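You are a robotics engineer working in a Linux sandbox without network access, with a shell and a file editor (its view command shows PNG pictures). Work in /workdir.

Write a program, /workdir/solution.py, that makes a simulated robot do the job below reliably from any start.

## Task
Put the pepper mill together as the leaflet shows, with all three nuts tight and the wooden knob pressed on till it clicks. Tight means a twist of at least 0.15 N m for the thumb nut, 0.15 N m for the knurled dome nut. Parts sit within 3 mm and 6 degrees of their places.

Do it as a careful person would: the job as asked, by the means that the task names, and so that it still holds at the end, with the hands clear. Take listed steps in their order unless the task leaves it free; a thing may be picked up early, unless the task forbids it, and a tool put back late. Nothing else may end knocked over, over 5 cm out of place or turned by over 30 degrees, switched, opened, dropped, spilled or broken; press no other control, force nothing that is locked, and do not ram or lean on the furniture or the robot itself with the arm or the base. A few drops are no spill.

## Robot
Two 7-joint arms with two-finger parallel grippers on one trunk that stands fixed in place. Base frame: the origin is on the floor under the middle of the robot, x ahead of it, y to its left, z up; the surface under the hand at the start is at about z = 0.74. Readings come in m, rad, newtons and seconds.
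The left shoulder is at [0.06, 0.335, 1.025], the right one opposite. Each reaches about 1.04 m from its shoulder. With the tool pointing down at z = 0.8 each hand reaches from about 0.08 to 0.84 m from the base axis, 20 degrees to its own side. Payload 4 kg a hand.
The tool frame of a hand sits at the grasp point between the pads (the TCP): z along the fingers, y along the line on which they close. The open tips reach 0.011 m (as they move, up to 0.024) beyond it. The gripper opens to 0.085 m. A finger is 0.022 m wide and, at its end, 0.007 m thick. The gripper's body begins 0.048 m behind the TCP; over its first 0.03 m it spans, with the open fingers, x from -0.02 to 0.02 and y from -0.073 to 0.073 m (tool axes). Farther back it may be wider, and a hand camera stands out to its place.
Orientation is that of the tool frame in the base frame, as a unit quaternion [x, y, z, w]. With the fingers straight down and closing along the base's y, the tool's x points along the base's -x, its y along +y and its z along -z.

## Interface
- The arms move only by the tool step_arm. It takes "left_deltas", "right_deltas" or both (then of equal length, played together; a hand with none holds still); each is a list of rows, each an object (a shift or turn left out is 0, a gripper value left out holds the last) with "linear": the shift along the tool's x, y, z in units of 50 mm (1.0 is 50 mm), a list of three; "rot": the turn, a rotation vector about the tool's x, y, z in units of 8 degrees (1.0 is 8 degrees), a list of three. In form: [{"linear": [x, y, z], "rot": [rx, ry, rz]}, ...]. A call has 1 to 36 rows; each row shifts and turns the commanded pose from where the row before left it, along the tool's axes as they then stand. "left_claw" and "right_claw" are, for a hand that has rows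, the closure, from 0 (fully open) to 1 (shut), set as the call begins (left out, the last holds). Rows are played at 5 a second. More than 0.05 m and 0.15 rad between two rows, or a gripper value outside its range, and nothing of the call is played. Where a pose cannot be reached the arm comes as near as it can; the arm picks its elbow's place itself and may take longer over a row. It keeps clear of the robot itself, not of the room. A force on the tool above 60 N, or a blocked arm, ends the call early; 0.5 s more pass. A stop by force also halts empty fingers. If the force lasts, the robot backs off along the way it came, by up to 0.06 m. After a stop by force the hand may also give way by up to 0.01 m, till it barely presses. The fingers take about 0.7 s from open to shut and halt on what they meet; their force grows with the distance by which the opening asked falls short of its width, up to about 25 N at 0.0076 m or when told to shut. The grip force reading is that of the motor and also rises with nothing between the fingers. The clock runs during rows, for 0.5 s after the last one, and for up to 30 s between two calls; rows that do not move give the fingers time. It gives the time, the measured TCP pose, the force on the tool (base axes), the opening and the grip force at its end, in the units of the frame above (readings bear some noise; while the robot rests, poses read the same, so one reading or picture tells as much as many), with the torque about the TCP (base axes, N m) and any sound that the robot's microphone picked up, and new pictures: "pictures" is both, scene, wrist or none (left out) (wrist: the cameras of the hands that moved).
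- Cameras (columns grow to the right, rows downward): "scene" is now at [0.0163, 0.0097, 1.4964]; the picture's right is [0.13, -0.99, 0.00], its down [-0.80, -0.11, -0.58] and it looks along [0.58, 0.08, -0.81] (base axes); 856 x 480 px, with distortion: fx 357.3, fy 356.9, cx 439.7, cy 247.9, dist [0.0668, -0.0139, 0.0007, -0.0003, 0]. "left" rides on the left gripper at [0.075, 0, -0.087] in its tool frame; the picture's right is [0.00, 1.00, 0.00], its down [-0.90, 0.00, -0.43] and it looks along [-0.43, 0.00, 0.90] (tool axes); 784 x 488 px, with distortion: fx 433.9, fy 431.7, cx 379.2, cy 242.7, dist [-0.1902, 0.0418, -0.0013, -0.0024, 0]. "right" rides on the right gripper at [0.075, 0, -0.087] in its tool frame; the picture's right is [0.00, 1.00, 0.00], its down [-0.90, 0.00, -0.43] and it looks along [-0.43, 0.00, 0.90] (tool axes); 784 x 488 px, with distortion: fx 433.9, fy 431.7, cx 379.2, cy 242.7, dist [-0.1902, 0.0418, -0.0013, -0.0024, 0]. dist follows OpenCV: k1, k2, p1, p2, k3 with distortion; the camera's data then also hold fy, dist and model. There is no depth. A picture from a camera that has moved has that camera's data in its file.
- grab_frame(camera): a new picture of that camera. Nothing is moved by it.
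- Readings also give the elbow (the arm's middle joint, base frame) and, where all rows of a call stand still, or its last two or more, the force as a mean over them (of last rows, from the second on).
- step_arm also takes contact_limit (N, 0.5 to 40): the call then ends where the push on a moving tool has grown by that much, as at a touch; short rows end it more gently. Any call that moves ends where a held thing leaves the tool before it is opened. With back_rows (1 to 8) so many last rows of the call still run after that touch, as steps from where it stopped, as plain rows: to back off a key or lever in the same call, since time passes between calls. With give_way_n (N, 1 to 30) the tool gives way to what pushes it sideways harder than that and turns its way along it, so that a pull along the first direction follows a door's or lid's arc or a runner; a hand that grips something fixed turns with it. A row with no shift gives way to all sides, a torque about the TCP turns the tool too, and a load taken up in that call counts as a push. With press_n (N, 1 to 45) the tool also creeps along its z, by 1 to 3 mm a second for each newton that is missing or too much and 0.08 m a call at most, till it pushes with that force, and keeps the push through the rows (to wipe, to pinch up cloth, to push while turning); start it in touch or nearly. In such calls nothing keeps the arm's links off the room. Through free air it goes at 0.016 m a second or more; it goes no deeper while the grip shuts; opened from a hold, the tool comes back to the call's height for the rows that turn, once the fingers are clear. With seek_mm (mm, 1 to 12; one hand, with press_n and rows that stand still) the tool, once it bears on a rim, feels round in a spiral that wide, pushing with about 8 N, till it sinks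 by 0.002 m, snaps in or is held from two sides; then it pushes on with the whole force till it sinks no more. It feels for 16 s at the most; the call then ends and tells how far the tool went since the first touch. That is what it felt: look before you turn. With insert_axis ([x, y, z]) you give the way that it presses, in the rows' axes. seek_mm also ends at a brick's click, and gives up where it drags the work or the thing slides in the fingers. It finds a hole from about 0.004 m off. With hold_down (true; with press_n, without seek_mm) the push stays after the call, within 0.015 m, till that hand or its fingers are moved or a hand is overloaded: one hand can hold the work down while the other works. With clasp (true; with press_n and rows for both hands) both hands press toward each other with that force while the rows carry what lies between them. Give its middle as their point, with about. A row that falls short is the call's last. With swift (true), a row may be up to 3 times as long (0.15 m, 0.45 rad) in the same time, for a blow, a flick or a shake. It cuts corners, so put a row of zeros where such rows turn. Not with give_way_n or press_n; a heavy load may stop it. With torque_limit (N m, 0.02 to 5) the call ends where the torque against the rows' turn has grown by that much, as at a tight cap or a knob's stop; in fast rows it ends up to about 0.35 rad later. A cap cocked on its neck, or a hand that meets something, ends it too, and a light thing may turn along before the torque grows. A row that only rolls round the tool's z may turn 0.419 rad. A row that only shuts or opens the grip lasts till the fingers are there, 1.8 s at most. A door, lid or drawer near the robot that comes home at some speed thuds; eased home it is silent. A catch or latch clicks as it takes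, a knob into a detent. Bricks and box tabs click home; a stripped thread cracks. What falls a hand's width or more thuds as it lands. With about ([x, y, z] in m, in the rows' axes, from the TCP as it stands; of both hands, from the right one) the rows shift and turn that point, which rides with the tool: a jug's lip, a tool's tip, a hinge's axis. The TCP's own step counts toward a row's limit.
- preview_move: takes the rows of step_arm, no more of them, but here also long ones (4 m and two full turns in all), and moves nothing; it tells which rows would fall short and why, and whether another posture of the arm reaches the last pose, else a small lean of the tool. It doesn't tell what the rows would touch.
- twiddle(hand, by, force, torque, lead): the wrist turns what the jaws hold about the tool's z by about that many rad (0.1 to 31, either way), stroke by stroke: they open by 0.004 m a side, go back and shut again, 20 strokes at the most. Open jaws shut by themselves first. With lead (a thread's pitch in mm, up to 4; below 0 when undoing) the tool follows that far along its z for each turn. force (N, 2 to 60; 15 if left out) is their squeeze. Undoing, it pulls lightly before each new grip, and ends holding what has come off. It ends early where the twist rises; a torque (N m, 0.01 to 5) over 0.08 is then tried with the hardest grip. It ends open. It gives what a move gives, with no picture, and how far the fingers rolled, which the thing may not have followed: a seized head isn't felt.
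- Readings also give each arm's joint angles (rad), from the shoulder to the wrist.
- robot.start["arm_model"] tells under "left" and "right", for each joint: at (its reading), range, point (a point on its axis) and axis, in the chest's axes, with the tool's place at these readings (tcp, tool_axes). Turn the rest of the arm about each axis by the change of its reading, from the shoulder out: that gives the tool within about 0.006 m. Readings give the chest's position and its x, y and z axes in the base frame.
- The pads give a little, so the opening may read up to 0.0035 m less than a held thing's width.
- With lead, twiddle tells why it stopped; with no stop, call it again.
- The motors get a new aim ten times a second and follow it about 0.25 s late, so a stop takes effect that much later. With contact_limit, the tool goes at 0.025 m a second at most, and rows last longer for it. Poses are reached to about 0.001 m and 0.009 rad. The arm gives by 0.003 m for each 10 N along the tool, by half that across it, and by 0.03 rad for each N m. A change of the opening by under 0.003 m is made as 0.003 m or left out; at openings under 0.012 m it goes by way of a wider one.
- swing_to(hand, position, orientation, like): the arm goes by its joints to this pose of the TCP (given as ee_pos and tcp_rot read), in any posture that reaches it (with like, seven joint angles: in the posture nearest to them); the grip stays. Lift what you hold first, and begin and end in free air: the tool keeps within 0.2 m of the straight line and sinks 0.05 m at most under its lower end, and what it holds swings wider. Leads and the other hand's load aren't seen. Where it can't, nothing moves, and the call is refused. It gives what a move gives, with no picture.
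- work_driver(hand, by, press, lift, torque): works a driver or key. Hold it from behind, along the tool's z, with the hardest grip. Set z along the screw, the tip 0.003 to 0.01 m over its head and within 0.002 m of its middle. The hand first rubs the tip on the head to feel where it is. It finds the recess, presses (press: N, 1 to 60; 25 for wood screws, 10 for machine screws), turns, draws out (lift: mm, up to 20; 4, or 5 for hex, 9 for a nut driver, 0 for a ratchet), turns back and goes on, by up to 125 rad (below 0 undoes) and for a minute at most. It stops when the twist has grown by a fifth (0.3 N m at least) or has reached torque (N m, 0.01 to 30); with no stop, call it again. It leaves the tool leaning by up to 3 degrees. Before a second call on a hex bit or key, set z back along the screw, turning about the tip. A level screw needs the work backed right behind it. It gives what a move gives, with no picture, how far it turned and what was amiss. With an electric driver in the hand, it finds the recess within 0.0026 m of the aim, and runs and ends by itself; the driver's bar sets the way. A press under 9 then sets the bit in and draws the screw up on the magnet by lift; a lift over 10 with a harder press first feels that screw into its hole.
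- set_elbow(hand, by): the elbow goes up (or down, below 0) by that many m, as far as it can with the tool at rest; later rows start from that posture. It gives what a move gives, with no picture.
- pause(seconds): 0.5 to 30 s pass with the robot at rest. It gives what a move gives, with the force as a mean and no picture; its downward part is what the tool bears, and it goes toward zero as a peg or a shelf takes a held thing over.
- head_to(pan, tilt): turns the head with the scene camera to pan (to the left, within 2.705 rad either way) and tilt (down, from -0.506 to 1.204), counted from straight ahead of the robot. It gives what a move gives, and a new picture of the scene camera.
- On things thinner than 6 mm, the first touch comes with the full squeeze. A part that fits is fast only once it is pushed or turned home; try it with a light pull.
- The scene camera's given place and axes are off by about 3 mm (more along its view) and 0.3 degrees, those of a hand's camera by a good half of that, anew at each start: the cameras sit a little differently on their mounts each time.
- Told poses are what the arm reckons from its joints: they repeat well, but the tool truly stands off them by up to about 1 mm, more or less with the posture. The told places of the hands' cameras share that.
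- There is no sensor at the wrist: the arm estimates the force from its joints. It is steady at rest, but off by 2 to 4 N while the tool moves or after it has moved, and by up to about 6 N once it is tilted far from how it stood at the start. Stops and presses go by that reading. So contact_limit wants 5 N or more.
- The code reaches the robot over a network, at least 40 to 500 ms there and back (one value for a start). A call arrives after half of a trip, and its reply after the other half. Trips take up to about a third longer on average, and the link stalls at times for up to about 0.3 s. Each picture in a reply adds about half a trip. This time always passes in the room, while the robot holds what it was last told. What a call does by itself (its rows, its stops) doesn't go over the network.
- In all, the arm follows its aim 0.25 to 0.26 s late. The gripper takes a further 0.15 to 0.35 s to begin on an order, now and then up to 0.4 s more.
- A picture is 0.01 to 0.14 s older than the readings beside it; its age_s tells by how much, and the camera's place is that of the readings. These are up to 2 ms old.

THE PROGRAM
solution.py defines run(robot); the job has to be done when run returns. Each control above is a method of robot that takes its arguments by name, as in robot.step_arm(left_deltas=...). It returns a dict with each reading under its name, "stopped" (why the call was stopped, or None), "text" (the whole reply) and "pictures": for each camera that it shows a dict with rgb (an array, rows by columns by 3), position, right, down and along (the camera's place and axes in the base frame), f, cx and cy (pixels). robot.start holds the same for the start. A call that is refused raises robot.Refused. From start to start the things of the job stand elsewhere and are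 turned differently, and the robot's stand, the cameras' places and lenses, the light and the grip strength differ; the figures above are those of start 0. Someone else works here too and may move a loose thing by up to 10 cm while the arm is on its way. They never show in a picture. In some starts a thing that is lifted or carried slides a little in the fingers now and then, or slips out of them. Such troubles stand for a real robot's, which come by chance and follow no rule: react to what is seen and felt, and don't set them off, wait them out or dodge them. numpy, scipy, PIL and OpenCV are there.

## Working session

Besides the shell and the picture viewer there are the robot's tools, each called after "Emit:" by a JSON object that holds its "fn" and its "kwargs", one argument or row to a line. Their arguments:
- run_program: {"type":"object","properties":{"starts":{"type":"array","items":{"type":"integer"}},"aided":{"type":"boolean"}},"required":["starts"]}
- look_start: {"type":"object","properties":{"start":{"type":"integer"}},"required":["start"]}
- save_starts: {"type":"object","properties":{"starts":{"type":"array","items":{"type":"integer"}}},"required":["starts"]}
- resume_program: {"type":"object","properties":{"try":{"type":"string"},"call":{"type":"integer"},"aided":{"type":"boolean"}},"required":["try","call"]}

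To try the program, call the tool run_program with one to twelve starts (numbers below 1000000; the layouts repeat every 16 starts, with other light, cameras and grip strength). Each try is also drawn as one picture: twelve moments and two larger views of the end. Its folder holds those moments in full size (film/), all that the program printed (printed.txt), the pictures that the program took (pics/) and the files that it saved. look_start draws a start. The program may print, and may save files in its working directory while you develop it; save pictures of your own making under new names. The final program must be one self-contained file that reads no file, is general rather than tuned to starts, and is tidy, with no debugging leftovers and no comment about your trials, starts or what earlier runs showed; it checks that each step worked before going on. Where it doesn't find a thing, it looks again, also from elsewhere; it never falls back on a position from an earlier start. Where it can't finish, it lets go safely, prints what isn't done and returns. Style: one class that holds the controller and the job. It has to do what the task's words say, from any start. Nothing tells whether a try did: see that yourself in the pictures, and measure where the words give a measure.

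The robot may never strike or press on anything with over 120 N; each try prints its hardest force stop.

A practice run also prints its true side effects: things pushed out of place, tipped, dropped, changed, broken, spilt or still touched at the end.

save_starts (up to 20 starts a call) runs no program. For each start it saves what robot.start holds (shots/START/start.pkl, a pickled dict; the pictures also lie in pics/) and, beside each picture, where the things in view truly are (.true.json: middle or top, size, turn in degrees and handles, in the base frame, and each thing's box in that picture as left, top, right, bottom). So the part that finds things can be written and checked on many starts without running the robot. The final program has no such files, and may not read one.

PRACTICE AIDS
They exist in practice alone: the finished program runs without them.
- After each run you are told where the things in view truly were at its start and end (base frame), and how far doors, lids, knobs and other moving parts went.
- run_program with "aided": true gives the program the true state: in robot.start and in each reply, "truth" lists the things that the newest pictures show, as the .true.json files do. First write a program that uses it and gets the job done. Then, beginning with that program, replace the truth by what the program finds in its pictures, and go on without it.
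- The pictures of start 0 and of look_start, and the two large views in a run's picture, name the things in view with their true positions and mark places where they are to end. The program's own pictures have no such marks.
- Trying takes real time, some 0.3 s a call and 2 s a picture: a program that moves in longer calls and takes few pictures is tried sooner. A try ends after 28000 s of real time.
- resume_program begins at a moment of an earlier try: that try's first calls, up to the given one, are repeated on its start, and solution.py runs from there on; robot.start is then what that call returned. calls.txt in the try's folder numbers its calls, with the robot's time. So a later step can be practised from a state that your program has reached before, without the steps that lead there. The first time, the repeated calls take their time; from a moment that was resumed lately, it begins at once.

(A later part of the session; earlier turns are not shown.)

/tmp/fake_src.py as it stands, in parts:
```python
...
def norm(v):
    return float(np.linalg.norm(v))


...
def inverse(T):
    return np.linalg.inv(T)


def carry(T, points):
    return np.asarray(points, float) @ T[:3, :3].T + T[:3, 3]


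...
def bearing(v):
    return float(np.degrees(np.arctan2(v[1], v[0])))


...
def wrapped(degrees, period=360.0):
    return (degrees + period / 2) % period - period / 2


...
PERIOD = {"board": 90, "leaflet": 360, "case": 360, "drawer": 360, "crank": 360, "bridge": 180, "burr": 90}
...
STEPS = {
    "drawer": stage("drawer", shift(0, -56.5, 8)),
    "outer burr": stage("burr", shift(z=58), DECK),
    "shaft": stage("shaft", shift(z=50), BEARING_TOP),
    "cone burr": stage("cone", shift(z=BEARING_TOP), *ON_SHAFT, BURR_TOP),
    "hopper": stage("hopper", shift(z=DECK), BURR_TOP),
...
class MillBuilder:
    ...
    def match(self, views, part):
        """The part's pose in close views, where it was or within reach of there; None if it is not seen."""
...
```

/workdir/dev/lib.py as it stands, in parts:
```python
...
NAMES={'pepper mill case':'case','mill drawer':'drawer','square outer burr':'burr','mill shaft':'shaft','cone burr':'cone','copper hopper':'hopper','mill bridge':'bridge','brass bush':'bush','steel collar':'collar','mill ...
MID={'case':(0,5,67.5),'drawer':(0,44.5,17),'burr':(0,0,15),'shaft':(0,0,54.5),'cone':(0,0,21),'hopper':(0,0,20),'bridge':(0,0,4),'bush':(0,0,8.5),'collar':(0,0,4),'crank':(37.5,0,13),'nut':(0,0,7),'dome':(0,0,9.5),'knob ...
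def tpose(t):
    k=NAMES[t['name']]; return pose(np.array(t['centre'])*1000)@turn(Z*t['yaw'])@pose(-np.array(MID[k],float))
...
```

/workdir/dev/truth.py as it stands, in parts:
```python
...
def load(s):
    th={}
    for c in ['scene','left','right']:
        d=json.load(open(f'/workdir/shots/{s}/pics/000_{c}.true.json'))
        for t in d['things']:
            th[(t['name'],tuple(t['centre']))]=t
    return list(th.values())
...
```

```bash
cd /workdir; grep -n -E '^5(5[0-9]|6[0-9]) ' runs/012_start0/log.txt | cut -c1-420; grep -h -o -E 'heard: .*' runs/*/log.txt | sort | uniq -c; cat runs/012_start0/printed.txt | tail -50 | cut -c1-300
```

```text
763:550 t=1697.0 w=4037 step_arm steer<lower<pass_ledge<lower<fit<assemble {'left_deltas': 2, 'contact_limit': 6.0} l:[555.3, 18.1, 953.8] F[2.6, 0.2, -1.1] g28.8/25.0 q67=[1.073, -1.909] 
764:551 t=1697.0 w=4039 grab_frame gauge<pass_ledge<lower<fit<assemble<persist {'camera': 'left'} 
765:552 t=1697.0 w=4042 grab_frame gauge<pass_ledge<lower<fit<assemble<persist {'camera': 'right'} 
767:553 t=1701.2 w=4046 step_arm steer<lower<pass_ledge<lower<fit<assemble {'left_deltas': 1, 'contact_limit': 6.0} l:[556.9, 18.0, 952.2] F[1.7, 0.5, -0.6] g28.8/24.7 q67=[1.096, -1.908] 
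768:554 t=1702.2 w=4047 step_arm steer<lower<pass_ledge<lower<fit<assemble {'left_deltas': 1, 'contact_limit': 6.0} l:[555.0, 18.1, 949.4] F[2.8, 2.7, -1.1] g28.8/24.9 q67=[1.094, -1.915] 
769:555 t=1704.4 w=4051 step_arm steer<lower<pass_ledge<lower<fit<assemble {'left_deltas': 7, 'contact_limit': 6.0} l:[555.9, 18.3, 942.4] F[3.6, 0.6, 0.1] g28.8/24.5 q67=[1.079, -1.908] 
771:556 t=1706.0 w=4054 step_arm steer<lower<fit<assemble<persist<build {'left_deltas': 4, 'contact_limit': 6.0} l:[556.4, 19.0, 932.7] F[2.5, 0.9, 0.2] g28.8/24.5 q67=[1.051, -1.906] 
772:557 t=1708.2 w=4059 step_arm steer<lower<fit<assemble<persist<build {'left_deltas': 6, 'contact_limit': 6.0} l:[556.8, 18.9, 931.6] F[2.9, 0.8, 1.8] g28.8/24.9 q67=[1.038, -1.901] STOP stopped in row 6 (left hand): the force on the tool changed by as much as was asked; the commanded pose now lies on the row's line, as far along as the tool got stopped in row 6 (left hand): the force on the tool changed by as much
773:558 t=1708.2 w=4063 grab_frame gauge<lower<fit<assemble<persist<build {'camera': 'left'} 
774:559 t=1708.2 w=4066 grab_frame gauge<lower<fit<assemble<persist<build {'camera': 'right'} 
776:560 t=1711.8 w=4074 step_arm swing_crank<fit<assemble<persist<build {'left_deltas': 1, 'contact_limit': 10} l:[555.2, 18.7, 931.7] F[1.8, 0.5, 0.7] g28.8/24.9 q67=[1.038, -1.888] 
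777:561 t=1715.5 w=4086 step_arm press<fit<assemble<persist<build {'left_deltas': 18, 'contact_limit': 12} l:[555.9, 18.5, 931.6] F[0.6, 0.9, 0.3] g28.8/24.6 q67=[1.033, -1.883] STOP stopped in row 14 (left hand): the force on the tool changed by as much as was asked; the commanded pose now lies on the row's line, as far along as the tool got stopped in row 14 (left hand): the force on the tool changed by as much as 
779:562 t=1720.9 w=4101 step_arm press<fit<assemble<persist<build {'left_deltas': 23, 'contact_limit': 20} l:[558.4, 18.1, 926.2] F[0.8, 3.3, 17.1] g29.3/24.7 q67=[1.011, -1.873]  heard: snap
781:563 t=1727.3 w=4116 step_arm press<fit<assemble<persist<build {'left_deltas': 28, 'contact_limit': 28} l:[557.4, 16.3, 897.9] F[4.0, -3.1, 9.1] g31.2/20.5 q67=[0.953, -1.852] 
783:564 t=1734.7 w=4139 step_arm press<fit<assemble<persist<build {'left_deltas': 33, 'contact_limit': 36} l:[558.4, 15.1, 879.5] F[-0.6, 1.0, 25.5] g28.0/17.4 q67=[0.892, -1.822] 
785:565 t=1737.5 w=4145 step_arm set_fingers<let_go<release<fit<assemble<persist {'left_deltas': 1, 'left_claw': 0.482} l:[557.9, 15.7, 881.6] F[2.8, -0.5, 0.9] g44.4/0.1 q67=[0.881, -1.812] 
786:566 t=1739.1 w=4147 step_arm let_go<release<fit<assemble<persist {'left_deltas': 4} l:[555.7, 17.2, 901.8] F[3.4, 1.0, -2.6] g44.4/0.1 q67=[0.976, -1.857] 
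787:567 t=1739.1 w=4149 grab_frame gauge<fit<assemble<persist<build {'camera': 'left'} 
788:568 t=1739.1 w=4151 grab_frame gauge<fit<assemble<persist<build {'camera': 'right'} 
792:569 t=1744.7 w=4158 pause clear_hands<persist<build {'seconds': 1} 
      1 heard: snap
      2 heard: thud
      1 heard: thud stopped in row 17 (left hand): the held thing left the tool; the commanded pose is now the measured one
      1 heard: thud stopped in row 6 (left hand): the held thing left the tool; the commanded pose is now the measured one
      1 heard: thud, thud stopped in row 12 (left hand): the held thing left the tool; the commanded pose is now the measured one
568 TROUBLE knob the knob did not stay on its seat
595 TROUBLE knob the case was not found
622 TROUBLE knob the case was not found
650 TROUBLE knob the case was not found
677 TROUBLE knob the case was not found
704 TROUBLE knob the case was not found
Not done: knob (the case was not found).
wall 4606 cpu 314 calls 709 done 12
```

View /workdir/runs/012_start0/film.png

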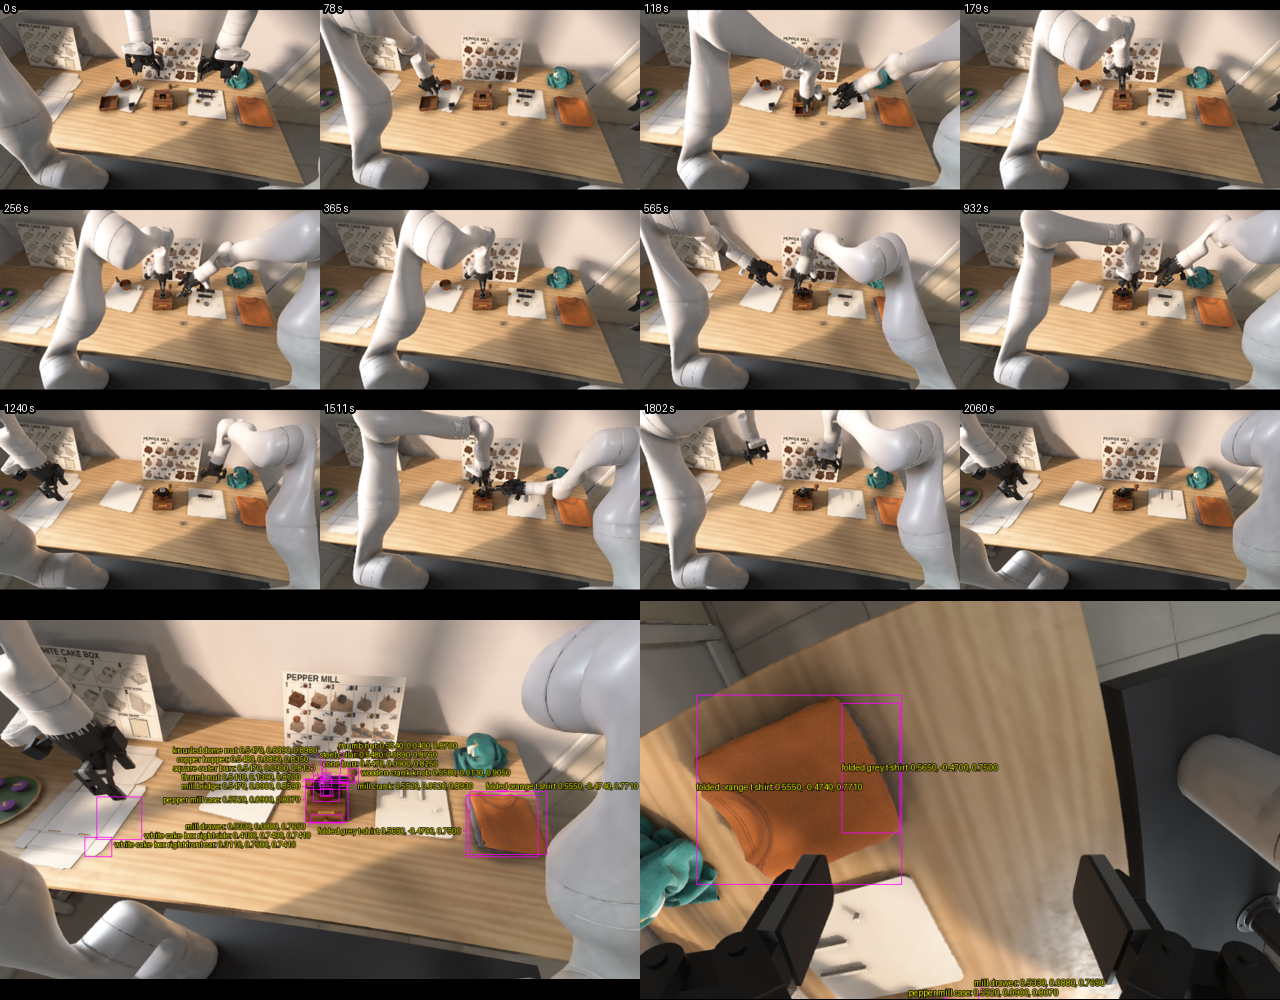

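```bash
cd /workdir; cat > /tmp/lg.py <<'E'
import sys,re
run,a,b=sys.argv[1],int(sys.argv[2]),int(sys.argv[3]); on=False
for l in open(f'/workdir/runs/{run}/log.txt'):
    m=re.match(r'(\d+) t=(\S+) w=\d+ (\S+) (\S+) (.*)',l)
    if m:
        n=int(m[1]); on=a<=n<=b
        if on and m[3]!='grab_frame':
            r=m[5]; r=re.sub(r'STOP stopped in row (\d+) \(\w+ hand\): (.{0,34}).*?(heard: .*)?$',r'STOP@\1 \2 \3',r); r=re.sub(r" q67=\[.*?\]",'',r); r=r.replace("'",'').replace('_deltas','').replace('contact_limit','lim')
            print(n,m[2],'<'.join(m[4].split('<')[:3]),r[:170].rstrip())
    elif on and l.startswith('   #'): print(l[3:].rstrip()[:240])
E
cp /tmp/lg.py dev/lg.py; python3 dev/lg.py 012_start1 20 70
```

```text
20 57.6 travel<park<study {right: 1} r:[350.1, -500.2, 1040.0] F[0.1, -0.9, 1.1] g85.2/0.0
21 60.3 travel<study<inspect {left: 10, left_claw: 0.0} l:[454.4, 313.0, 892.1] F[1.0, 2.0, -0.3] g85.2/0.1
23 64.7 travel<study<inspect {left: 17, left_claw: 0.0} l:[505.9, 313.0, 892.5] F[-1.1, 0.6, 1.1] g85.2/0.2
# match drawer 0.52 [481.2 334.5 762.1] T0 y-21 | 0.43 [480.2 334.3 760.6] T2 y-20 | 0.11 [500.6 389.4 755.9] T0 y159 |
# plan drawer left 0.29 [489.3 287.5 786.8] lean 0 yaw 159 grip [24.   3.2 41.6] goal [ 404.5 -121.8  792.3] lean 0 yaw 114
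25 71.5 travel<bring<take {left: 7, left_claw: 0.755} l:[489.5, 287.4, 841.9] F[-0.5, 0.1, 0.3] g21.2/0.1
# sight drawer [ 0.2  0.6 -0.6] 0.53 0.74 0.59
27 74.4 steer<take<fetch {left: 9, lim: 8} l:[489.6, 287.1, 800.2] F[0.9, 0.3, 1.9] g21.2/0.1
28 75.7 steer<take<fetch {left: 3, lim: 8} l:[489.2, 288.1, 786.5] F[0.4, 0.4, 1.0] g21.2/0.1
# sight drawer [-0.4  0.5  0.8] 0.67 0.73
30 77.4 set_fingers<take<fetch {left: 1, left_claw: 1.0} l:[489.1, 287.8, 786.4] F[0.2, 0.1, 0.9] g6.8/30.6
# gripped drawer 6.80 [-24.4   3.2  41. ] [-24.    3.2  41.6]
31 79.0 take<fetch<assemble {left: 5} l:[488.7, 287.7, 826.2] F[-0.5, 1.1, -0.4] g6.8/30.4
32 83.4 travel<bring<fit {left: 17} l:[405.1, -122.1, 823.3] F[-0.6, -0.3, -0.5] g6.8/30.7
# watch right [330  15  62] 4.65
33 86.8 travel<watch<fit {right: 13, right_claw: 0.0} r:[536.7, -230.6, 898.1] F[-1.7, -1.5, 0.2] g85.2/0.0
# gauge drawer case 0.67 d[ 4.5  1.9 -1.2] -0.2 | HELD 0.69 [  -4.5 -177.3   41.6] lean[-0.3 -0.5] y0.3 d[-1.1 -0.4  1.1]
36 90.1 steer<slide_in<fit {left: 6, lim: 6.0} l:[406.9, -126.4, 793.8] F[-0.7, 0.2, 0.5] g6.8/31.1
# gauge drawer case 0.68 d[-1.2  0.5 -1.4] -0.2 | HELD 0.68 [   2.5 -177.2   13.8] lean[-0.8 -0.1] y0.4 d[ 0.6 -1.2 -1. ]
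39 92.6 steer<slide_in<fit {left: 1, lim: 6.0} l:[406.4, -123.6, 791.2] F[-0.6, 1.5, 0.0] g6.8/31.2
40 93.5 steer<slide_in<fit {left: 1, lim: 6.0} l:[407.6, -123.6, 791.1] F[-0.5, 1.0, -0.8] g6.8/30.8
41 94.7 steer<slide_in<fit {left: 3, lim: 7} l:[420.7, -117.6, 790.1] F[-2.5, 1.0, 0.4] g6.8/30.3
# gauge drawer case 0.67 d[-0.7  4.8 -0.9] 2.6 | HELD 0.67 [  -6.7 -165.3    9.8] lean[0.2 0.1] y-2.7 d[ 0.2 -0.6 -0.3]
44 97.5 fit<assemble<persist {left: 2} l:[412.3, -121.9, 790.0] F[0.5, 2.6, 0.0] g6.8/30.9
# TROUBLE drawer the drawer did not go in
# CHECKPOINT trouble 44 cpu 81
45 99.1 clear_hands<persist<build {seconds: 1}
46 101.3 steer<clear_hands<persist {right: 8, lim: 15} r:[537.0, -229.5, 937.5] F[-0.9, 0.3, -0.6] g85.2/0.1
47 107.5 travel<park<clear_hands {left: 27, right: 27} l:[350.2, 500.2, 1040.1] F[-0.3, 0.8, 0.1] g6.8/30.5 r:[349.8, -500.2, 1040.0] F[-1.0, 0.2, -0.1] g85.2/0.0
48 111.1 travel<study<find_case {right: 14, right_claw: 0.0} r:[597.7, -93.9, 1016.3] F[-1.0, -0.7, 0.3] g85.2/0.1
50 117.4 travel<study<find_case {right: 26, right_claw: 0.0} r:[521.7, 37.0, 1017.0] F[-0.4, -0.8, -0.5] g85.2/0.0
# find case 0.27 [ 0.5  2.7 -2.2]
52 125.7 travel<park<bring {right: 32} r:[349.9, -500.1, 1040.0] F[-0.7, -1.6, 0.1] g85.2/0.1
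53 131.6 travel<bring<fit {left: 26} l:[416.8, -125.4, 822.6] F[0.7, 0.6, -1.0] g6.8/31.1
# watch right [330  30  62] 3.85
54 135.5 travel<watch<fit {right: 15, right_claw: 0.0} r:[588.5, -212.0, 897.3] F[-0.3, -1.6, -1.4] g85.2/0.0
# gauge drawer case 0.74 d[ 1.3 -1.  -1.6] -0.0 | HELD 0.69 [  -1.5 -174.1   42.3] lean[ 0.4 -0.1] y-0.2 d[-0.2 -0.3  1.4]
57 138.8 steer<slide_in<fit {left: 6, lim: 6.0} l:[415.7, -128.2, 793.2] F[0.3, 1.2, -0.2] g6.8/30.9
# gauge drawer case 0.76 d[-0.4 -0.2 -0.7] -0.2 | HELD 0.60 [   3.2 -175.6   14.5] lean[ 0.5 -0.2] y-0.0 d[ 1.6 -1.2 -3. ]
60 141.4 steer<slide_in<fit {left: 2, lim: 6.0} l:[415.7, -124.2, 789.5] F[-0.1, 1.2, -0.7] g6.8/31.0
61 142.3 steer<slide_in<fit {left: 1, lim: 6.0} l:[417.7, -124.1, 789.5] F[-0.8, 0.3, -0.2] g6.8/30.8
62 143.7 steer<slide_in<fit {left: 3, lim: 7} l:[428.8, -118.1, 788.9] F[-0.7, 2.3, -0.8] g6.8/30.9
# gauge drawer case 0.75 d[ 3.2  4.9 -0.4] -2.1 | HELD 0.60 [   3.3 -166.4    9.6] lean[-0.6  0.2] y2.7 d[0.5 0.  0. ]
65 146.4 fit<assemble<persist {left: 2} l:[419.4, -122.1, 790.0] F[0.8, 1.1, -0.6] g6.8/31.0
# TROUBLE drawer the drawer did not go in
# CHECKPOINT trouble 65 cpu 86
66 148.1 clear_hands<persist<build {seconds: 1}
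67 150.6 steer<clear_hands<persist {right: 9, lim: 15} r:[589.7, -211.6, 938.4] F[-1.3, -2.5, -0.5] g85.2/0.0
68 156.8 travel<park<clear_hands {left: 27, right: 27} l:[349.2, 500.0, 1039.8] F[0.8, 1.2, -0.3] g6.8/30.8 r:[349.8, -499.5, 1039.9] F[-0.9, -2.4, 0.7] g85.2/0.0
69 160.5 travel<study<find_case {right: 14, right_claw: 0.0} r:[603.3, -92.8, 1016.3] F[-0.7, -2.0, 0.8] g85.2/0.1
```

```bash
cd /workdir; cat dev/lib.py | head -80; cat src/b_parts.py | sed -n '/^def case/,/^def burr/p'
```

```text
import glob,pickle,sys,time,json
_src=''.join(open(f).read() for f in sorted(glob.glob('/workdir/src/[a-y]_*.py'))); open('/tmp/lib_src.py','w').write(_src); exec(compile(_src,'/tmp/lib_src.py','exec'))
from meas import L,tile
np.set_printoptions(precision=2,suppress=True,linewidth=200)
NAMES={'pepper mill case':'case','mill drawer':'drawer','square outer burr':'burr','mill shaft':'shaft','cone burr':'cone','copper hopper':'hopper','mill bridge':'bridge','brass bush':'bush','steel collar':'collar','mill crank':'crank','thumb nut':'nut','knurled dome nut':'dome','wooden crank knob':'knob'}
MID={'case':(0,5,67.5),'drawer':(0,44.5,17),'burr':(0,0,15),'shaft':(0,0,54.5),'cone':(0,0,21),'hopper':(0,0,20),'bridge':(0,0,4),'bush':(0,0,8.5),'collar':(0,0,4),'crank':(37.5,0,13),'nut':(0,0,7),'dome':(0,0,9.5),'knob':(0,0,17)}
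def tpose(t):
    k=NAMES[t['name']]; return pose(np.array(t['centre'])*1000)@turn(Z*t['yaw'])@pose(-np.array(MID[k],float))
def toolT(st,h): return pose(np.array(st[h+'_ee_pos'])*1000,Rotation.from_quat(st[h+'_tcp_rot']).as_matrix())
def loadview(f,h=None,corr=np.eye(4)):
    a=L(f); v=make_view(a['pic'],corr); v.raw=a['pic']['rgb']; v.truth=a.get('truth'); v.st=a['st']
    v.screens=[(gripper(a['st'][k+'_finger_gap']*1000),toolT(a['st'],k)) for k in('left','right')]
    return v
def overlay(v,things,size=420,pad=12,screens=(),gamma=0.7,box=None,dots=True):
    pts=[]
    for k,(s,T) in enumerate(things):
        p,w=outline(v,s,T,[*screens,*things[:k],*things[k+1:]])
        if len(p):
            px,n=in_picture(v,T,s.edges[p]); o,c=nearest_edges(v,px,n,2.0); pts.append(np.c_[px,o,c])
    pts=np.concatenate(pts) if pts else np.array([[392,244,0,0.]])
    lo,hi=(pts[:,:2].min(0)-pad,pts[:,:2].max(0)+pad) if box is None else (np.array(box[:2]),np.array(box[2:]))
    k=size/max(hi-lo); c=(lo+hi)/2; wh=np.ceil((hi-lo)*k).astype(int)
    M=np.array([[-k,0,wh[0]/2+k*c[0]],[0,-k,wh[1]/2+k*c[1]]])
    im=cv2.warpAffine((255*(v.raw/255.)**gamma).astype(np.uint8),M,tuple(wh),flags=cv2.INTER_CUBIC)
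    for x,y,o,cl in pts if dots else []:
        q=M@[x,y,1]; cv2.circle(im,(int(q[0]*16),int(q[1]*16)),16,(0,255,0) if abs(o)<0.8 and cl>0.3 else (255,0,255) if cl>0.3 else (0,120,255),-1,cv2.LINE_AA,4)
    return im
def label(im,t):
    cv2.putText(im,t,(2,12),0,0.45,(0,0,0),3); cv2.putText(im,t,(2,12),0,0.45,(255,255,0),1); return im
def show(T): return f"p{T[:3,3]} tilt {angle(T[:3,2],Z):.1f} yaw {bearing(T[:3,0]):.1f}"

def startview(s,h):
    st=pickle.load(open(f'/workdir/shots/{s}/start.pkl','rb')); v=make_view(st['pictures'][h]); v.raw=st['pictures'][h]['rgb']; v.st=st; return v
class Rec(MillBuilder):
    """a recorded run: views with calibrated mounts"""
    def __init__(s,d):
        s.d=d='/workdir/runs/'+d; s.files=sorted(glob.glob(d+'/v[0-9]*.pkl')); s.mount={h:np.eye(4) for h in HANDS}; s.tint={}
        ck=sorted(glob.glob(d+'/ck_*.pkl')); v=pickle.load(open(ck[-1],'rb')) if ck else {}
        if isinstance(v,dict) and v.get('tint'): s.mount,s.tint=v['mount'],v['tint']; return
        for h in HANDS:
            vs=[s.view(f) for f in [f for f in s.files if f[-5]==h[0]][:3]]; s.state=vs[0].st; s.calibrate(h,vs)
    def say(s,*a): pass
    def view(s,f):
        if not isinstance(f,str): f=[x for x in s.files if int(x[-8:-5])==f and x[-5]!='s'][0]
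        h={'l':'left','r':'right'}[f[-5]]; v=loadview(f,corr=s.mount[h]); v.tool=toolT(v.st,h); v.hand=h; v.n=int(f[-8:-5])
        if h in s.tint: balance(v,s.tint[h])
        return v
def case_shape():
    """Its x points to the right of someone who faces the drawer's opening."""
    wall, pocket = 59.7, 20.55
    body = [block(-wall, -pocket, -wall, wall, 7, DECK), block(pocket, wall, -wall, wall, 7, DECK),
            block(-pocket, pocket, -wall, -pocket, 7, DECK), block(-pocket, pocket, pocket, wall, 7, DECK),
            frame(rectangle(-wall, wall, -wall, wall), 7.7, DECK, 3.0), box(-69.5, 69.5, -wall, 69.6, 0.9, 6.7, 3.0)]
    marks = [mark([(x, y, DECK) for x, y in rectangle(-pocket, pocket, -pocket, pocket)], Z),
             mark([(x, -wall, z) for x, z in rectangle(-52.5, 52.5, 7.7, 44.1)], -Y, 3.0),
             mark([(x, -wall, z) for x, z in rectangle(-25.1, 25.1, 46.4, 62.2)], -Y)]
    post = lathe([(0, DECK), (5.3, DECK), (5.3, SHOULDER), (3, SHOULDER), (3, POST_TOP - 1), (2, POST_TOP),
                  (0, POST_TOP)])
    return joined(*body, *marks, tube(5.6, 9, 56, 64), *(posed(post, shift(side * POST_X)) for side in (-1, 1)))


def drawer_shape():
    """Its origin is under the middle of its front face, and y points into the case."""
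    walls = [block(-49.7, -46, 6, 106.8, 0, 30.7), block(46, 49.7, 6, 106.8, 0, 30.7),
             block(-49.7, 49.7, 103.2, 106.8, 0, 30.7), block(-49.7, 49.7, 6, 106.8, 0, 3),
             box(-50.8, 50.8, 0, 6.3, 0, 34, 3.0), block(-6, 6, -18, -10, 11, 23)]
    rims = [frame(rectangle(-49.7, 49.7, 6.3, 106.8), 0.3, 30.7, 3.0),
            mark([(x, y, 30.7) for x, y in rectangle(-46, 46, 5, 103.2)], Z, 3.0),
            *(mark([(side * 49.7, y, 3.4) for y in (7, 106)], side * X, 6.0) for side in (-1, 1))]
    knob = lathe([(0, 0), (3.6, 0), (3.6, 7.5), (7.3, 11.5), (7.3, 17), (6.3, 18), (0, 18)])
    knob = posed(shape([knob.edges]), shift(z=17) @ turn(X * 90))
    return joined(*walls, *rims, knob)


def crank_shape():
    """Its origin is under the square hole."""
    side = [(-11, 7.5), (-9.8, 9.8), (-7, 11), (9, 11), (80, 7.4), (84, 5.4), (86, 2)]
    return joined(frame([(x, -y) for x, y in side] + side[::-1], 0, 7.8), block(-10, 30, -10, 10, 0, 7.8),
                  block(30, 84, -7.2, 7.2, 0, 7.8), mouths(rectangle(-4, 4, -4, 4), 0, 7.8),
                  posed(rod(3, 7.8, 26), shift(CRANK_ARM)))


def dome_shape():
    lobes = [radius * heading(45 * k + offset)[:2] for k in range(8)
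             for radius, offset in ((12.4, -3), (12.4, 3), (11.1, 22.5))]
    core = lathe([(3, 0), (10.9, 0), (10.9, 12), (3, 12)])
    cap = lathe([(0, 12), (10.3, 12), (9.2, 15.2), (6.8, 17.4), (3.6, 18.6), (0, 19)])
    return joined(frame(lobes, 0, 12, 1.8), shape(skin=[core.skin], bands=[core.bands]), cap)


def board_shape():
    corners = [turn(Z * quarter)[:2, :2] @ ((106, 106) + 14 * heading(a)[:2])
               for quarter in (0, 90, 180, 270) for a in (0, 30, 60, 90)]
    return joined(frame(corners, 0, 8, 6.0), block(-119, 119, -119, 119, 0, 8, 4.0))


def leaflet_shape():
    """A sheet that leans back; its origin is the middle of its foot, and y points behind it."""
    sheet = joined(frame(rectangle(-210, 210, 0, 297), -0.5, 0, 5.0), block(-210, 210, 0, 297, -0.5, 0, 4.0))
    return posed(sheet, turn(X * 60))


SHAPES = {
    "board": board_shape(),
    "leaflet": leaflet_shape(),
    "case": case_shape(),
    "drawer": drawer_shape(),
    "burr": joined(box(-19.8, 19.8, -19.8, 19.8, 0, 30), mouths(circle(15.9), 0, 30)),
    "shaft": joined(rod(4.95, 0, 89.4), box(-3.5, 3.5, -3.5, 3.5, 89.4, 97.3, 1.5),
                    lathe([(0, 97.3), (3, 97.3), (3, 107.7), (2, 108.7), (0, 108.7)])),
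    "cone": lathe([(5.4, 0), (13.4, 0), (13.4, 3), (8.8, 20), (8.8, 42), (5.4, 42)]),
    "hopper": lathe([(29.1, 0), (31.5, 0), (31.5, 12.5), (42.4, 40), (40.3, 40), (29.1, 12.5)], 2.5),
    "bridge": joined(box(-63, 63, -11.95, 11.95, 0, 7.8), mouths(circle(8.1), 0, 7.8),
                     *(mouths(circle(3.5, side * POST_X), 0, 7.8) for side in (-1, 1))),
    "nut": lathe([(3.4, 0), (7.2, 0), (7.2, 4), (12.2, 4), (12.2, 13.7), (3.4, 13.7)]),
    "bush": lathe([(5.45, 0), (7.5, 0), (7.5, 8.2), (11.5, 8.2), (11.5, 16.6), (5.45, 16.6)]),
    "collar": tube(5.45, 17, 0, 7.6),
    "crank": crank_shape(),
    "dome": dome_shape(),
    "knob": lathe([(3, 0), (9.2, 0), (9.2, 18), (12.6, 19.6), (14.6, 22.5), (15.1, 26), (14.6, 29.3), (12.2, 32.2),
                   (7, 33.7), (0, 34), (0, 18), (3, 18)]),
    "holder": tube(6.2, 14, 0, 30),
    "peg": rod(4.5, 0, 12),
    "rib": block(-4, 4, -45, 45, 0, 8),
}

# What is fixed on the board that holds the shaft, and on the one that bears the bridge.
HOLDER_PLACE, PEG_PLACE, RIB_PLACES = shift(90, 86, 8), shift(75, -22, 8), (shift(-34, 63, 8), shift(30, 63, 8))

# Colours as log ratios (red/green, green/blue, brightness) to the table top's, and their spreads.
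PAINTS = {
    "wood": ((0.14, 0.0, -0.6), (0.09, 0.14, 0.35)),
    "copper": ((0.5, 0.38, -1.0), (0.16, 0.18, 0.5)),
    "brass": ((0.07, 0.58, -0.25), (0.11, 0.2, 0.55)),
    "black": ((-0.16, -0.26, -1.0), (0.08, 0.11, 0.35)),
    "iron": ((-0.14, -0.23, -0.55), (0.08, 0.11, 0.35)),
    "steel": ((-0.13, -0.22, -0.12), (0.07, 0.11, 0.33)),
    "white": ((-0.16, -0.25, 0.32), (0.05, 0.07, 0.35)),
}
PAINT_OF = {"board": "white", "leaflet": "white", "case": "wood", "drawer": "wood", "knob": "wood",
            "hopper": "copper", "nut": "brass", "bush": "brass", "bridge": "black", "crank": "black",
            "burr": "iron", "cone": "iron", "shaft": "steel", "collar": "steel", "dome": "steel"}

# The turn about its z after which a part that is not round looks the same.
PERIOD = {"board": 90, "leaflet": 360, "case": 360, "drawer": 360, "crank": 360, "bridge": 180, "burr": 90}

# The tilts at which things may come to rest.
TILTS = {"board": (0,), "leaflet": (0,), "case": (0,), "drawer": (0,), "bridge": (0,), "crank": (0,),
         "burr": (0, 90), "shaft": (0, 90), "collar": (0, 20), "hopper": (0, 15, 75, 180)}
ANY_TILT = (0, 22, 45, 70, 93, 180)

# The things that face the robot: their least yaw, and the span from there.
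YAWS = {"case": (-150, 120), "leaflet": (-110, 40)}
FLOORS = {"board": (TABLE,), "leaflet": (TABLE,), "case": (TABLE,),
          "bridge": (TABLE, BOARD, RIBS), "crank": (TABLE, BOARD, RIBS)}
```

```bash
cd /workdir; SIZE=620 dev/py gv.py 012_start1 38 43 59 64
```

```text
(no output)
```

View /tmp/a.png

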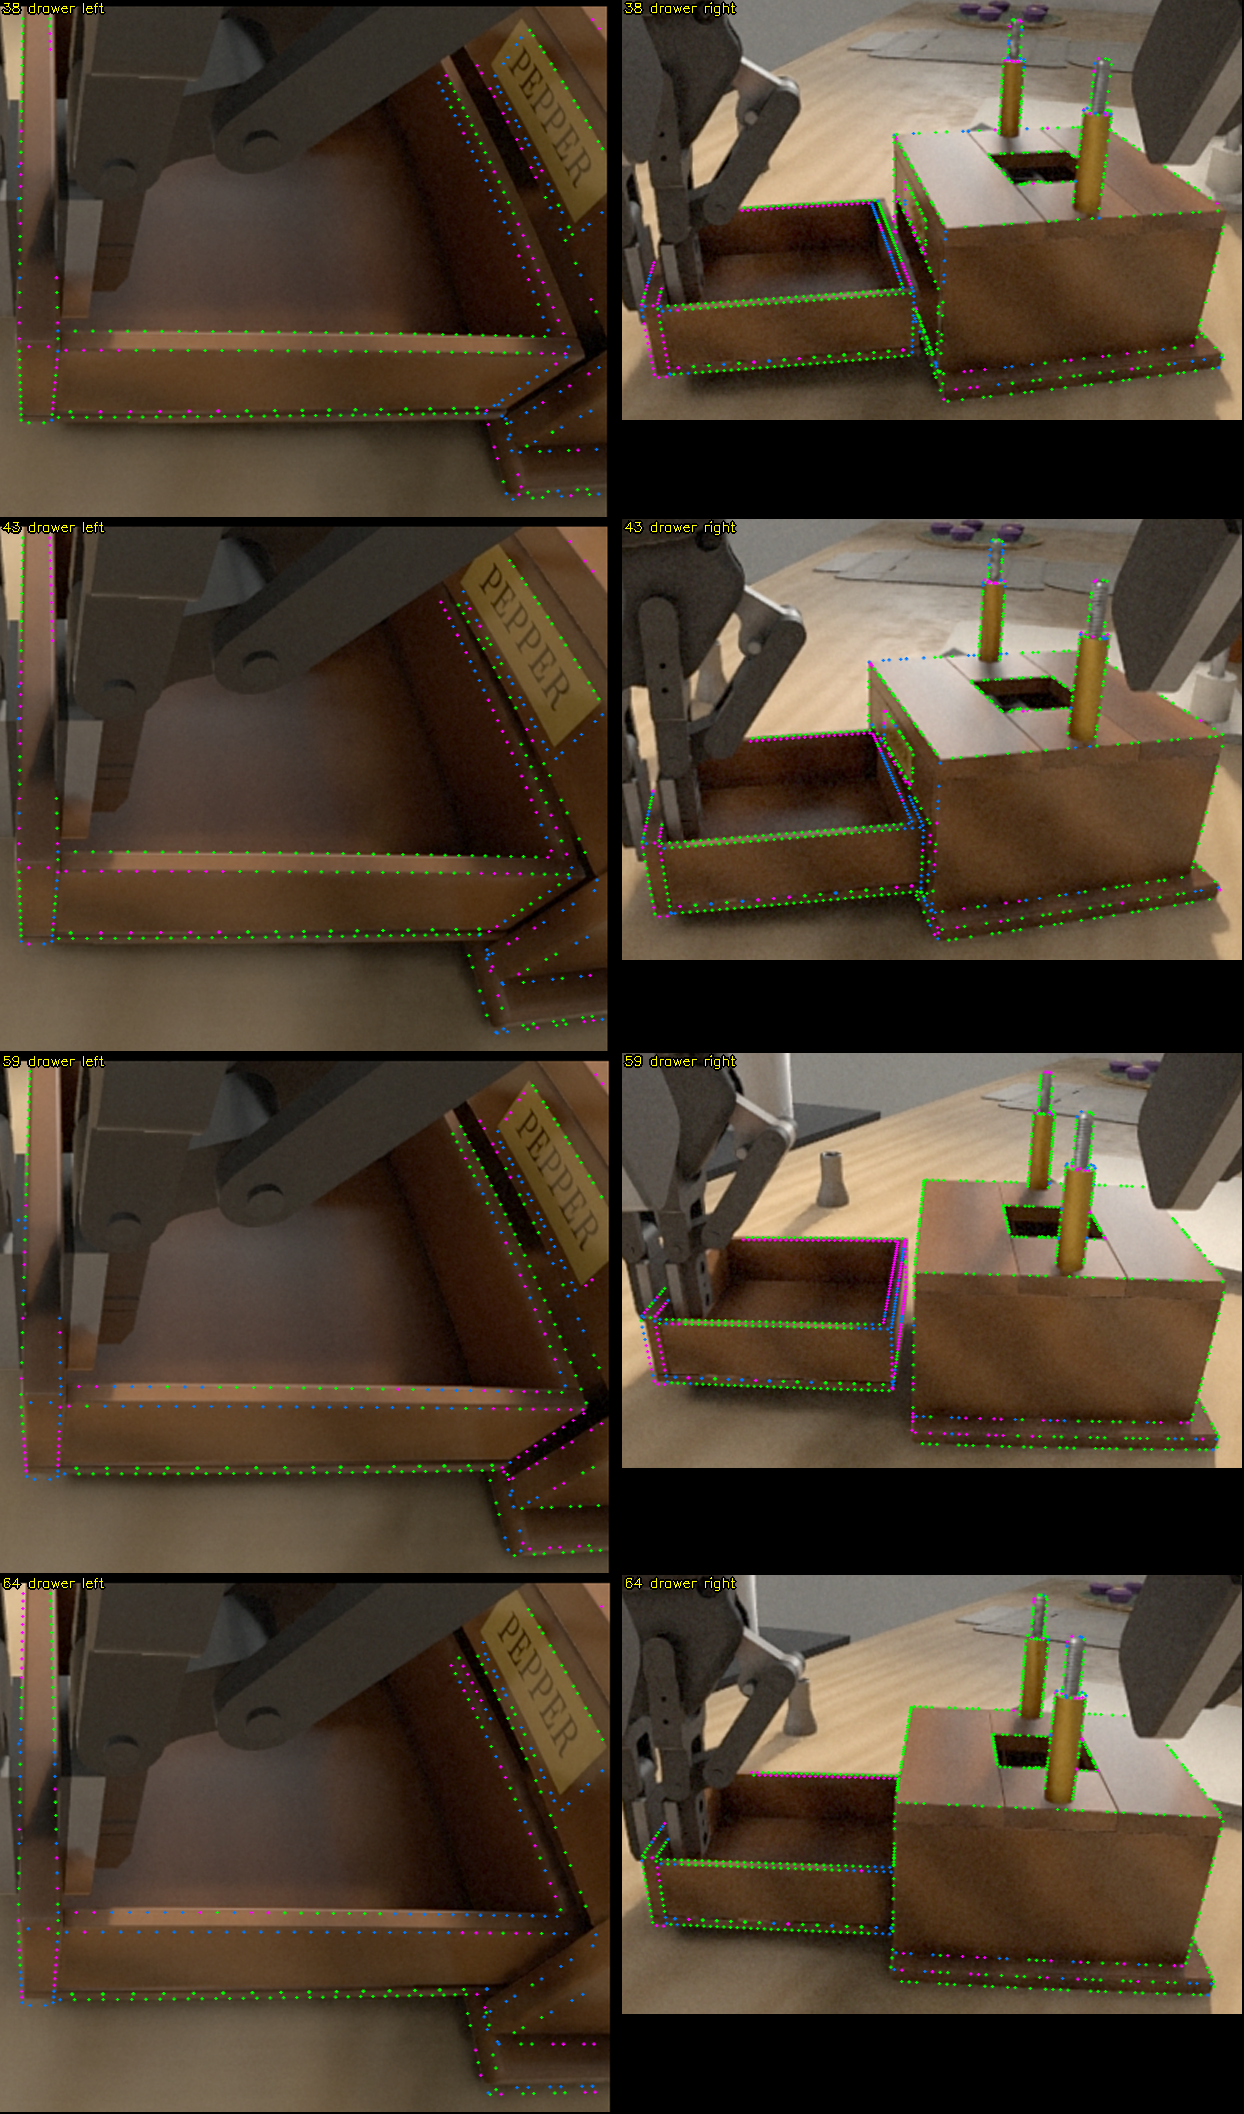

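```bash
cd /workdir; cat > dev/ct.py <<'E'
"""ct.py run [a b]: gauge results against truth"""
from lib import *
np.set_printoptions(precision=1)
d='/workdir/runs/'+sys.argv[1]; a,b=(int(sys.argv[2]),int(sys.argv[3])) if len(sys.argv)>2 else (0,9999)
for f in sorted(glob.glob(d+'/g[0-9]*.pkl')):
    n=int(f[-7:-4])
    if not a<=n<=b: continue
    g=pickle.load(open(f,'rb')); tr=[]
    for m in g['ns']: tr+=pickle.load(open(glob.glob(f'{d}/v{m:03d}?.pkl')[0],'rb'))['truth'] or []
    tr=[t for t in tr if t['name'] in NAMES]
    tc=[t for t in tr if NAMES[t['name']]=='case']
    if not tc: print(n,'no case'); continue
    C=tpose(tc[0]); G=g['poses'][0]; e=inverse(C)@G; out=[f"{n} {g['name']}: case err {e[:3,3]} {bearing(e[:3,0]):.1f}"]
    for k,T in zip([STEPS[o].kind for o in g['names']]+([g['held']] if g['held'] else []),g['poses'][1:]):
        c=[t for t in tr if NAMES[t['name']]==k]
        if not c: continue
        m=carry(T,MID[k]); t=min(c,key=lambda t:norm(np.array(t['centre'])*1000-m)); tm=carry(inverse(C),np.array(t['centre'])*1000); gm=carry(inverse(G),m)
        out.append(f"| {k} true {tm} err {gm-tm}"+(f" yaw {wrapped(t['yaw']-tc[0]['yaw']):.1f}/{bearing((inverse(G)@T)[:3,0]):.1f}" if k in PERIOD else '')+(f" tilt {t['tilt']}" if 'tilt' in t else ''))
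    print(*out)
if len(sys.argv)>4: print(tr)
E
dev/py ct.py 012_start1 0 70 x | cut -c1-1500;  dev/py ct.py 012_start1 70 300
```

```text
35 drawer: case err [ 4.8  1.8 -0.7] -0.1 | drawer true [  -0.2 -130.7   61.5] err [-4.7 -2.  -3.2] yaw 0.0/0.3 tilt 1
38 drawer: case err [ 3.6  2.3 -0.9] -0.3 | drawer true [   4.7 -129.5   32.5] err [-2.5 -3.  -2.3] yaw 0.0/0.4 tilt 0
43 drawer: case err [ 3.4  1.1 -0.4] -0.7 | drawer true [  -2.7 -119.3   29.5] err [-1.8 -1.6 -2.5] yaw -4.0/-2.7 tilt 1
56 drawer: case err [ 2.5  1.8 -1.1] -0.5 | drawer true [  -0.6 -128.3   61.5] err [-0.8 -1.5 -1.9] yaw -1.0/-0.2 tilt 1
59 drawer: case err [ 2.1  1.5 -0.2] -0.7 | drawer true [   0.8 -130.1   32.5] err [ 2.4 -1.2 -0.7] yaw 0.0/-0.0 tilt 0
64 drawer: case err [3.7 0.8 0.1] 0.2 | drawer true [   3.4 -120.2   27.5] err [-2.  -1.6 -1.3] yaw 3.0/2.7 tilt 0
[{'name': 'pepper mill case', 'centre': [0.568, -0.023, 0.807], 'size': [0.14, 0.13, 0.135], 'yaw': -66.0, 'tilt': 0, 'foot_top_z': [0.74, 0.875]}, {'name': 'mill drawer', 'centre': [0.455, -0.077, 0.767], 'size': [0.102, 0.125, 0.034], 'yaw': -63.0, 'tilt': 0, 'foot_top_z': [0.75, 0.785]}, {'name': 'square outer burr', 'centre': [0.506, 0.124, 0.762], 'size': [0.04, 0.04, 0.03], 'yaw': 54.0, 'tilt': 17, 'foot_top_z': [0.739, 0.784]}, {'name': 'mill shaft', 'centre': [0.68, 0.16, 0.803], 'size': [0.01, 0.01, 0.109], 'yaw': -90.0, 'tilt': 0, 'foot_top_z': [0.748, 0.857]}, {'name': 'cone burr', 'centre': [0.327, 0.122, 0.761], 'size': [0.028, 0.026, 0.042], 'yaw': -122.0, 'tilt': 0, 'foot_top_z': [0.74, 0.782]}, {'name': 'copper hopper', 'centre': [0.717, 0.345, 0.766], 'size': [0.085, 0.083, 0.04], 'yaw': 169.0, 'tilt': 12, 'foot_top_z': [0.735, 0.798]}, {'name': 'mill bridge', 'centre': [0.687, -0.348, 0.76], 'size': [0.126, 0.024,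 0.008], 'yaw': -90.0, 'tilt': 0, 'foot_top_z': [0.756, 0.764]}, {'name': 'brass bush', 'centre': [0.644, -0.175, 0.748], 'size': [0.023, 0.022, 0.017], 'yaw': -133.0, 'tilt': 0, 'foot_top_z': [0.74, 0.757]}, {'name': 'steel collar', 'centre': [0.575, -0.35, 0.752], 'size': [0.034, 0.032, 0.008], 'yaw': -90.0, 'tilt': 0, 'foot_top_z': [0.748, 0.756]}, {'name': 'mill crank', 'centre': [0.635, -0.342, 0.769], 'size': [0.097, 0.022, 0.026], 'yaw': -90.0, 'tilt': 0, 'foot_top_z': [0.756, 0.782]}, {'name': 'thumb nut', 'centre': [0.396, -0.2, 0.747], 'si
77 drawer: case err [ 1.3 -0.1  0.2] 0.2 | drawer true [  -2.5 -128.5   59.5] err [ 0.7 -0.2 -1.1] yaw 0.0/-0.6 tilt 0
80 drawer: case err [1.4 0.1 0.6] 0.1 | drawer true [  -0.2 -130.7   32.5] err [ 1.  -0.4 -1.6] yaw 1.0/0.3 tilt 1
85 drawer: case err [2.  0.6 0.1] 0.0 | drawer true [   3.3 -120.4   30.5] err [ 0.8  0.  -1.4] yaw 2.0/2.1 tilt 1
116 drawer: case err [ 1.9  0.7 -0.1] 0.2 | drawer true [  -0.8 -130.6   59.5] err [ 0.  -0.1 -1.1] yaw 0.0/-0.0 tilt 1
119 drawer: case err [2.1 0.2 0.3] 0.0 | drawer true [  -0.3 -131.9   31.5] err [ 0.6  0.2 -0.3] yaw 0.0/0.6 tilt 1
124 drawer: case err [ 2.8  1.6 -0.1] -0.6 | drawer true [   0.4 -119.4   28.5] err [-1.2 -1.2 -3.1] yaw 1.0/1.5 tilt 1
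137 drawer: case err [ 0.9  2.6 -1.4] -0.4 | drawer true [  -0.7 -130.8   60.5] err [-0.3 -2.7 -2.4] yaw -1.0/-0.2 tilt 0
140 drawer: case err [1.6 0.5 0.6] -0.5 | drawer true [   0.9 -129.3   32.5] err [ 2.5  0.  -0.4] yaw -1.0/0.0 tilt 0
145 drawer: case err [2.6 0.1 0.8] -0.3 | drawer true [   1.  -121.2   28.5] err [ 0.9  0.2 -1.6] yaw 2.0/2.0 tilt 1
158 drawer: case err [ 1.3  1.1 -0.1] -0.0 | drawer true [  -2.3 -130.6   58.5] err [ 0.1 -0.4 -1.4] yaw 0.0/-0.5 tilt 1
161 drawer: case err [ 1.   2.4 -1.2] -0.3 | drawer true [   0.6 -131.6   31.5] err [-0.  -2.8 -1.6] yaw 0.0/0.9 tilt 0
166 drawer: case err [ 2.   0.9 -0. ] -0.4 | drawer true [  -0.2 -112.3   29.5] err [-0.1 -0.8 -1.9] yaw -1.0/-0.1 tilt 1
171 drawer: case err [ 1.8  0.9 -0.2] -0.4 | drawer true [  0.9 -63.   28.5] err [-0.2 -0.2 -0.7] yaw 0.0/-0.2 tilt 0
175 drawer: case err [ 2.   1.  -0.2] -0.3 | drawer true [  0.9 -66.2  24.5] err [-0.  -0.8 -1.5] yaw 0.0/0.8 tilt 8
```

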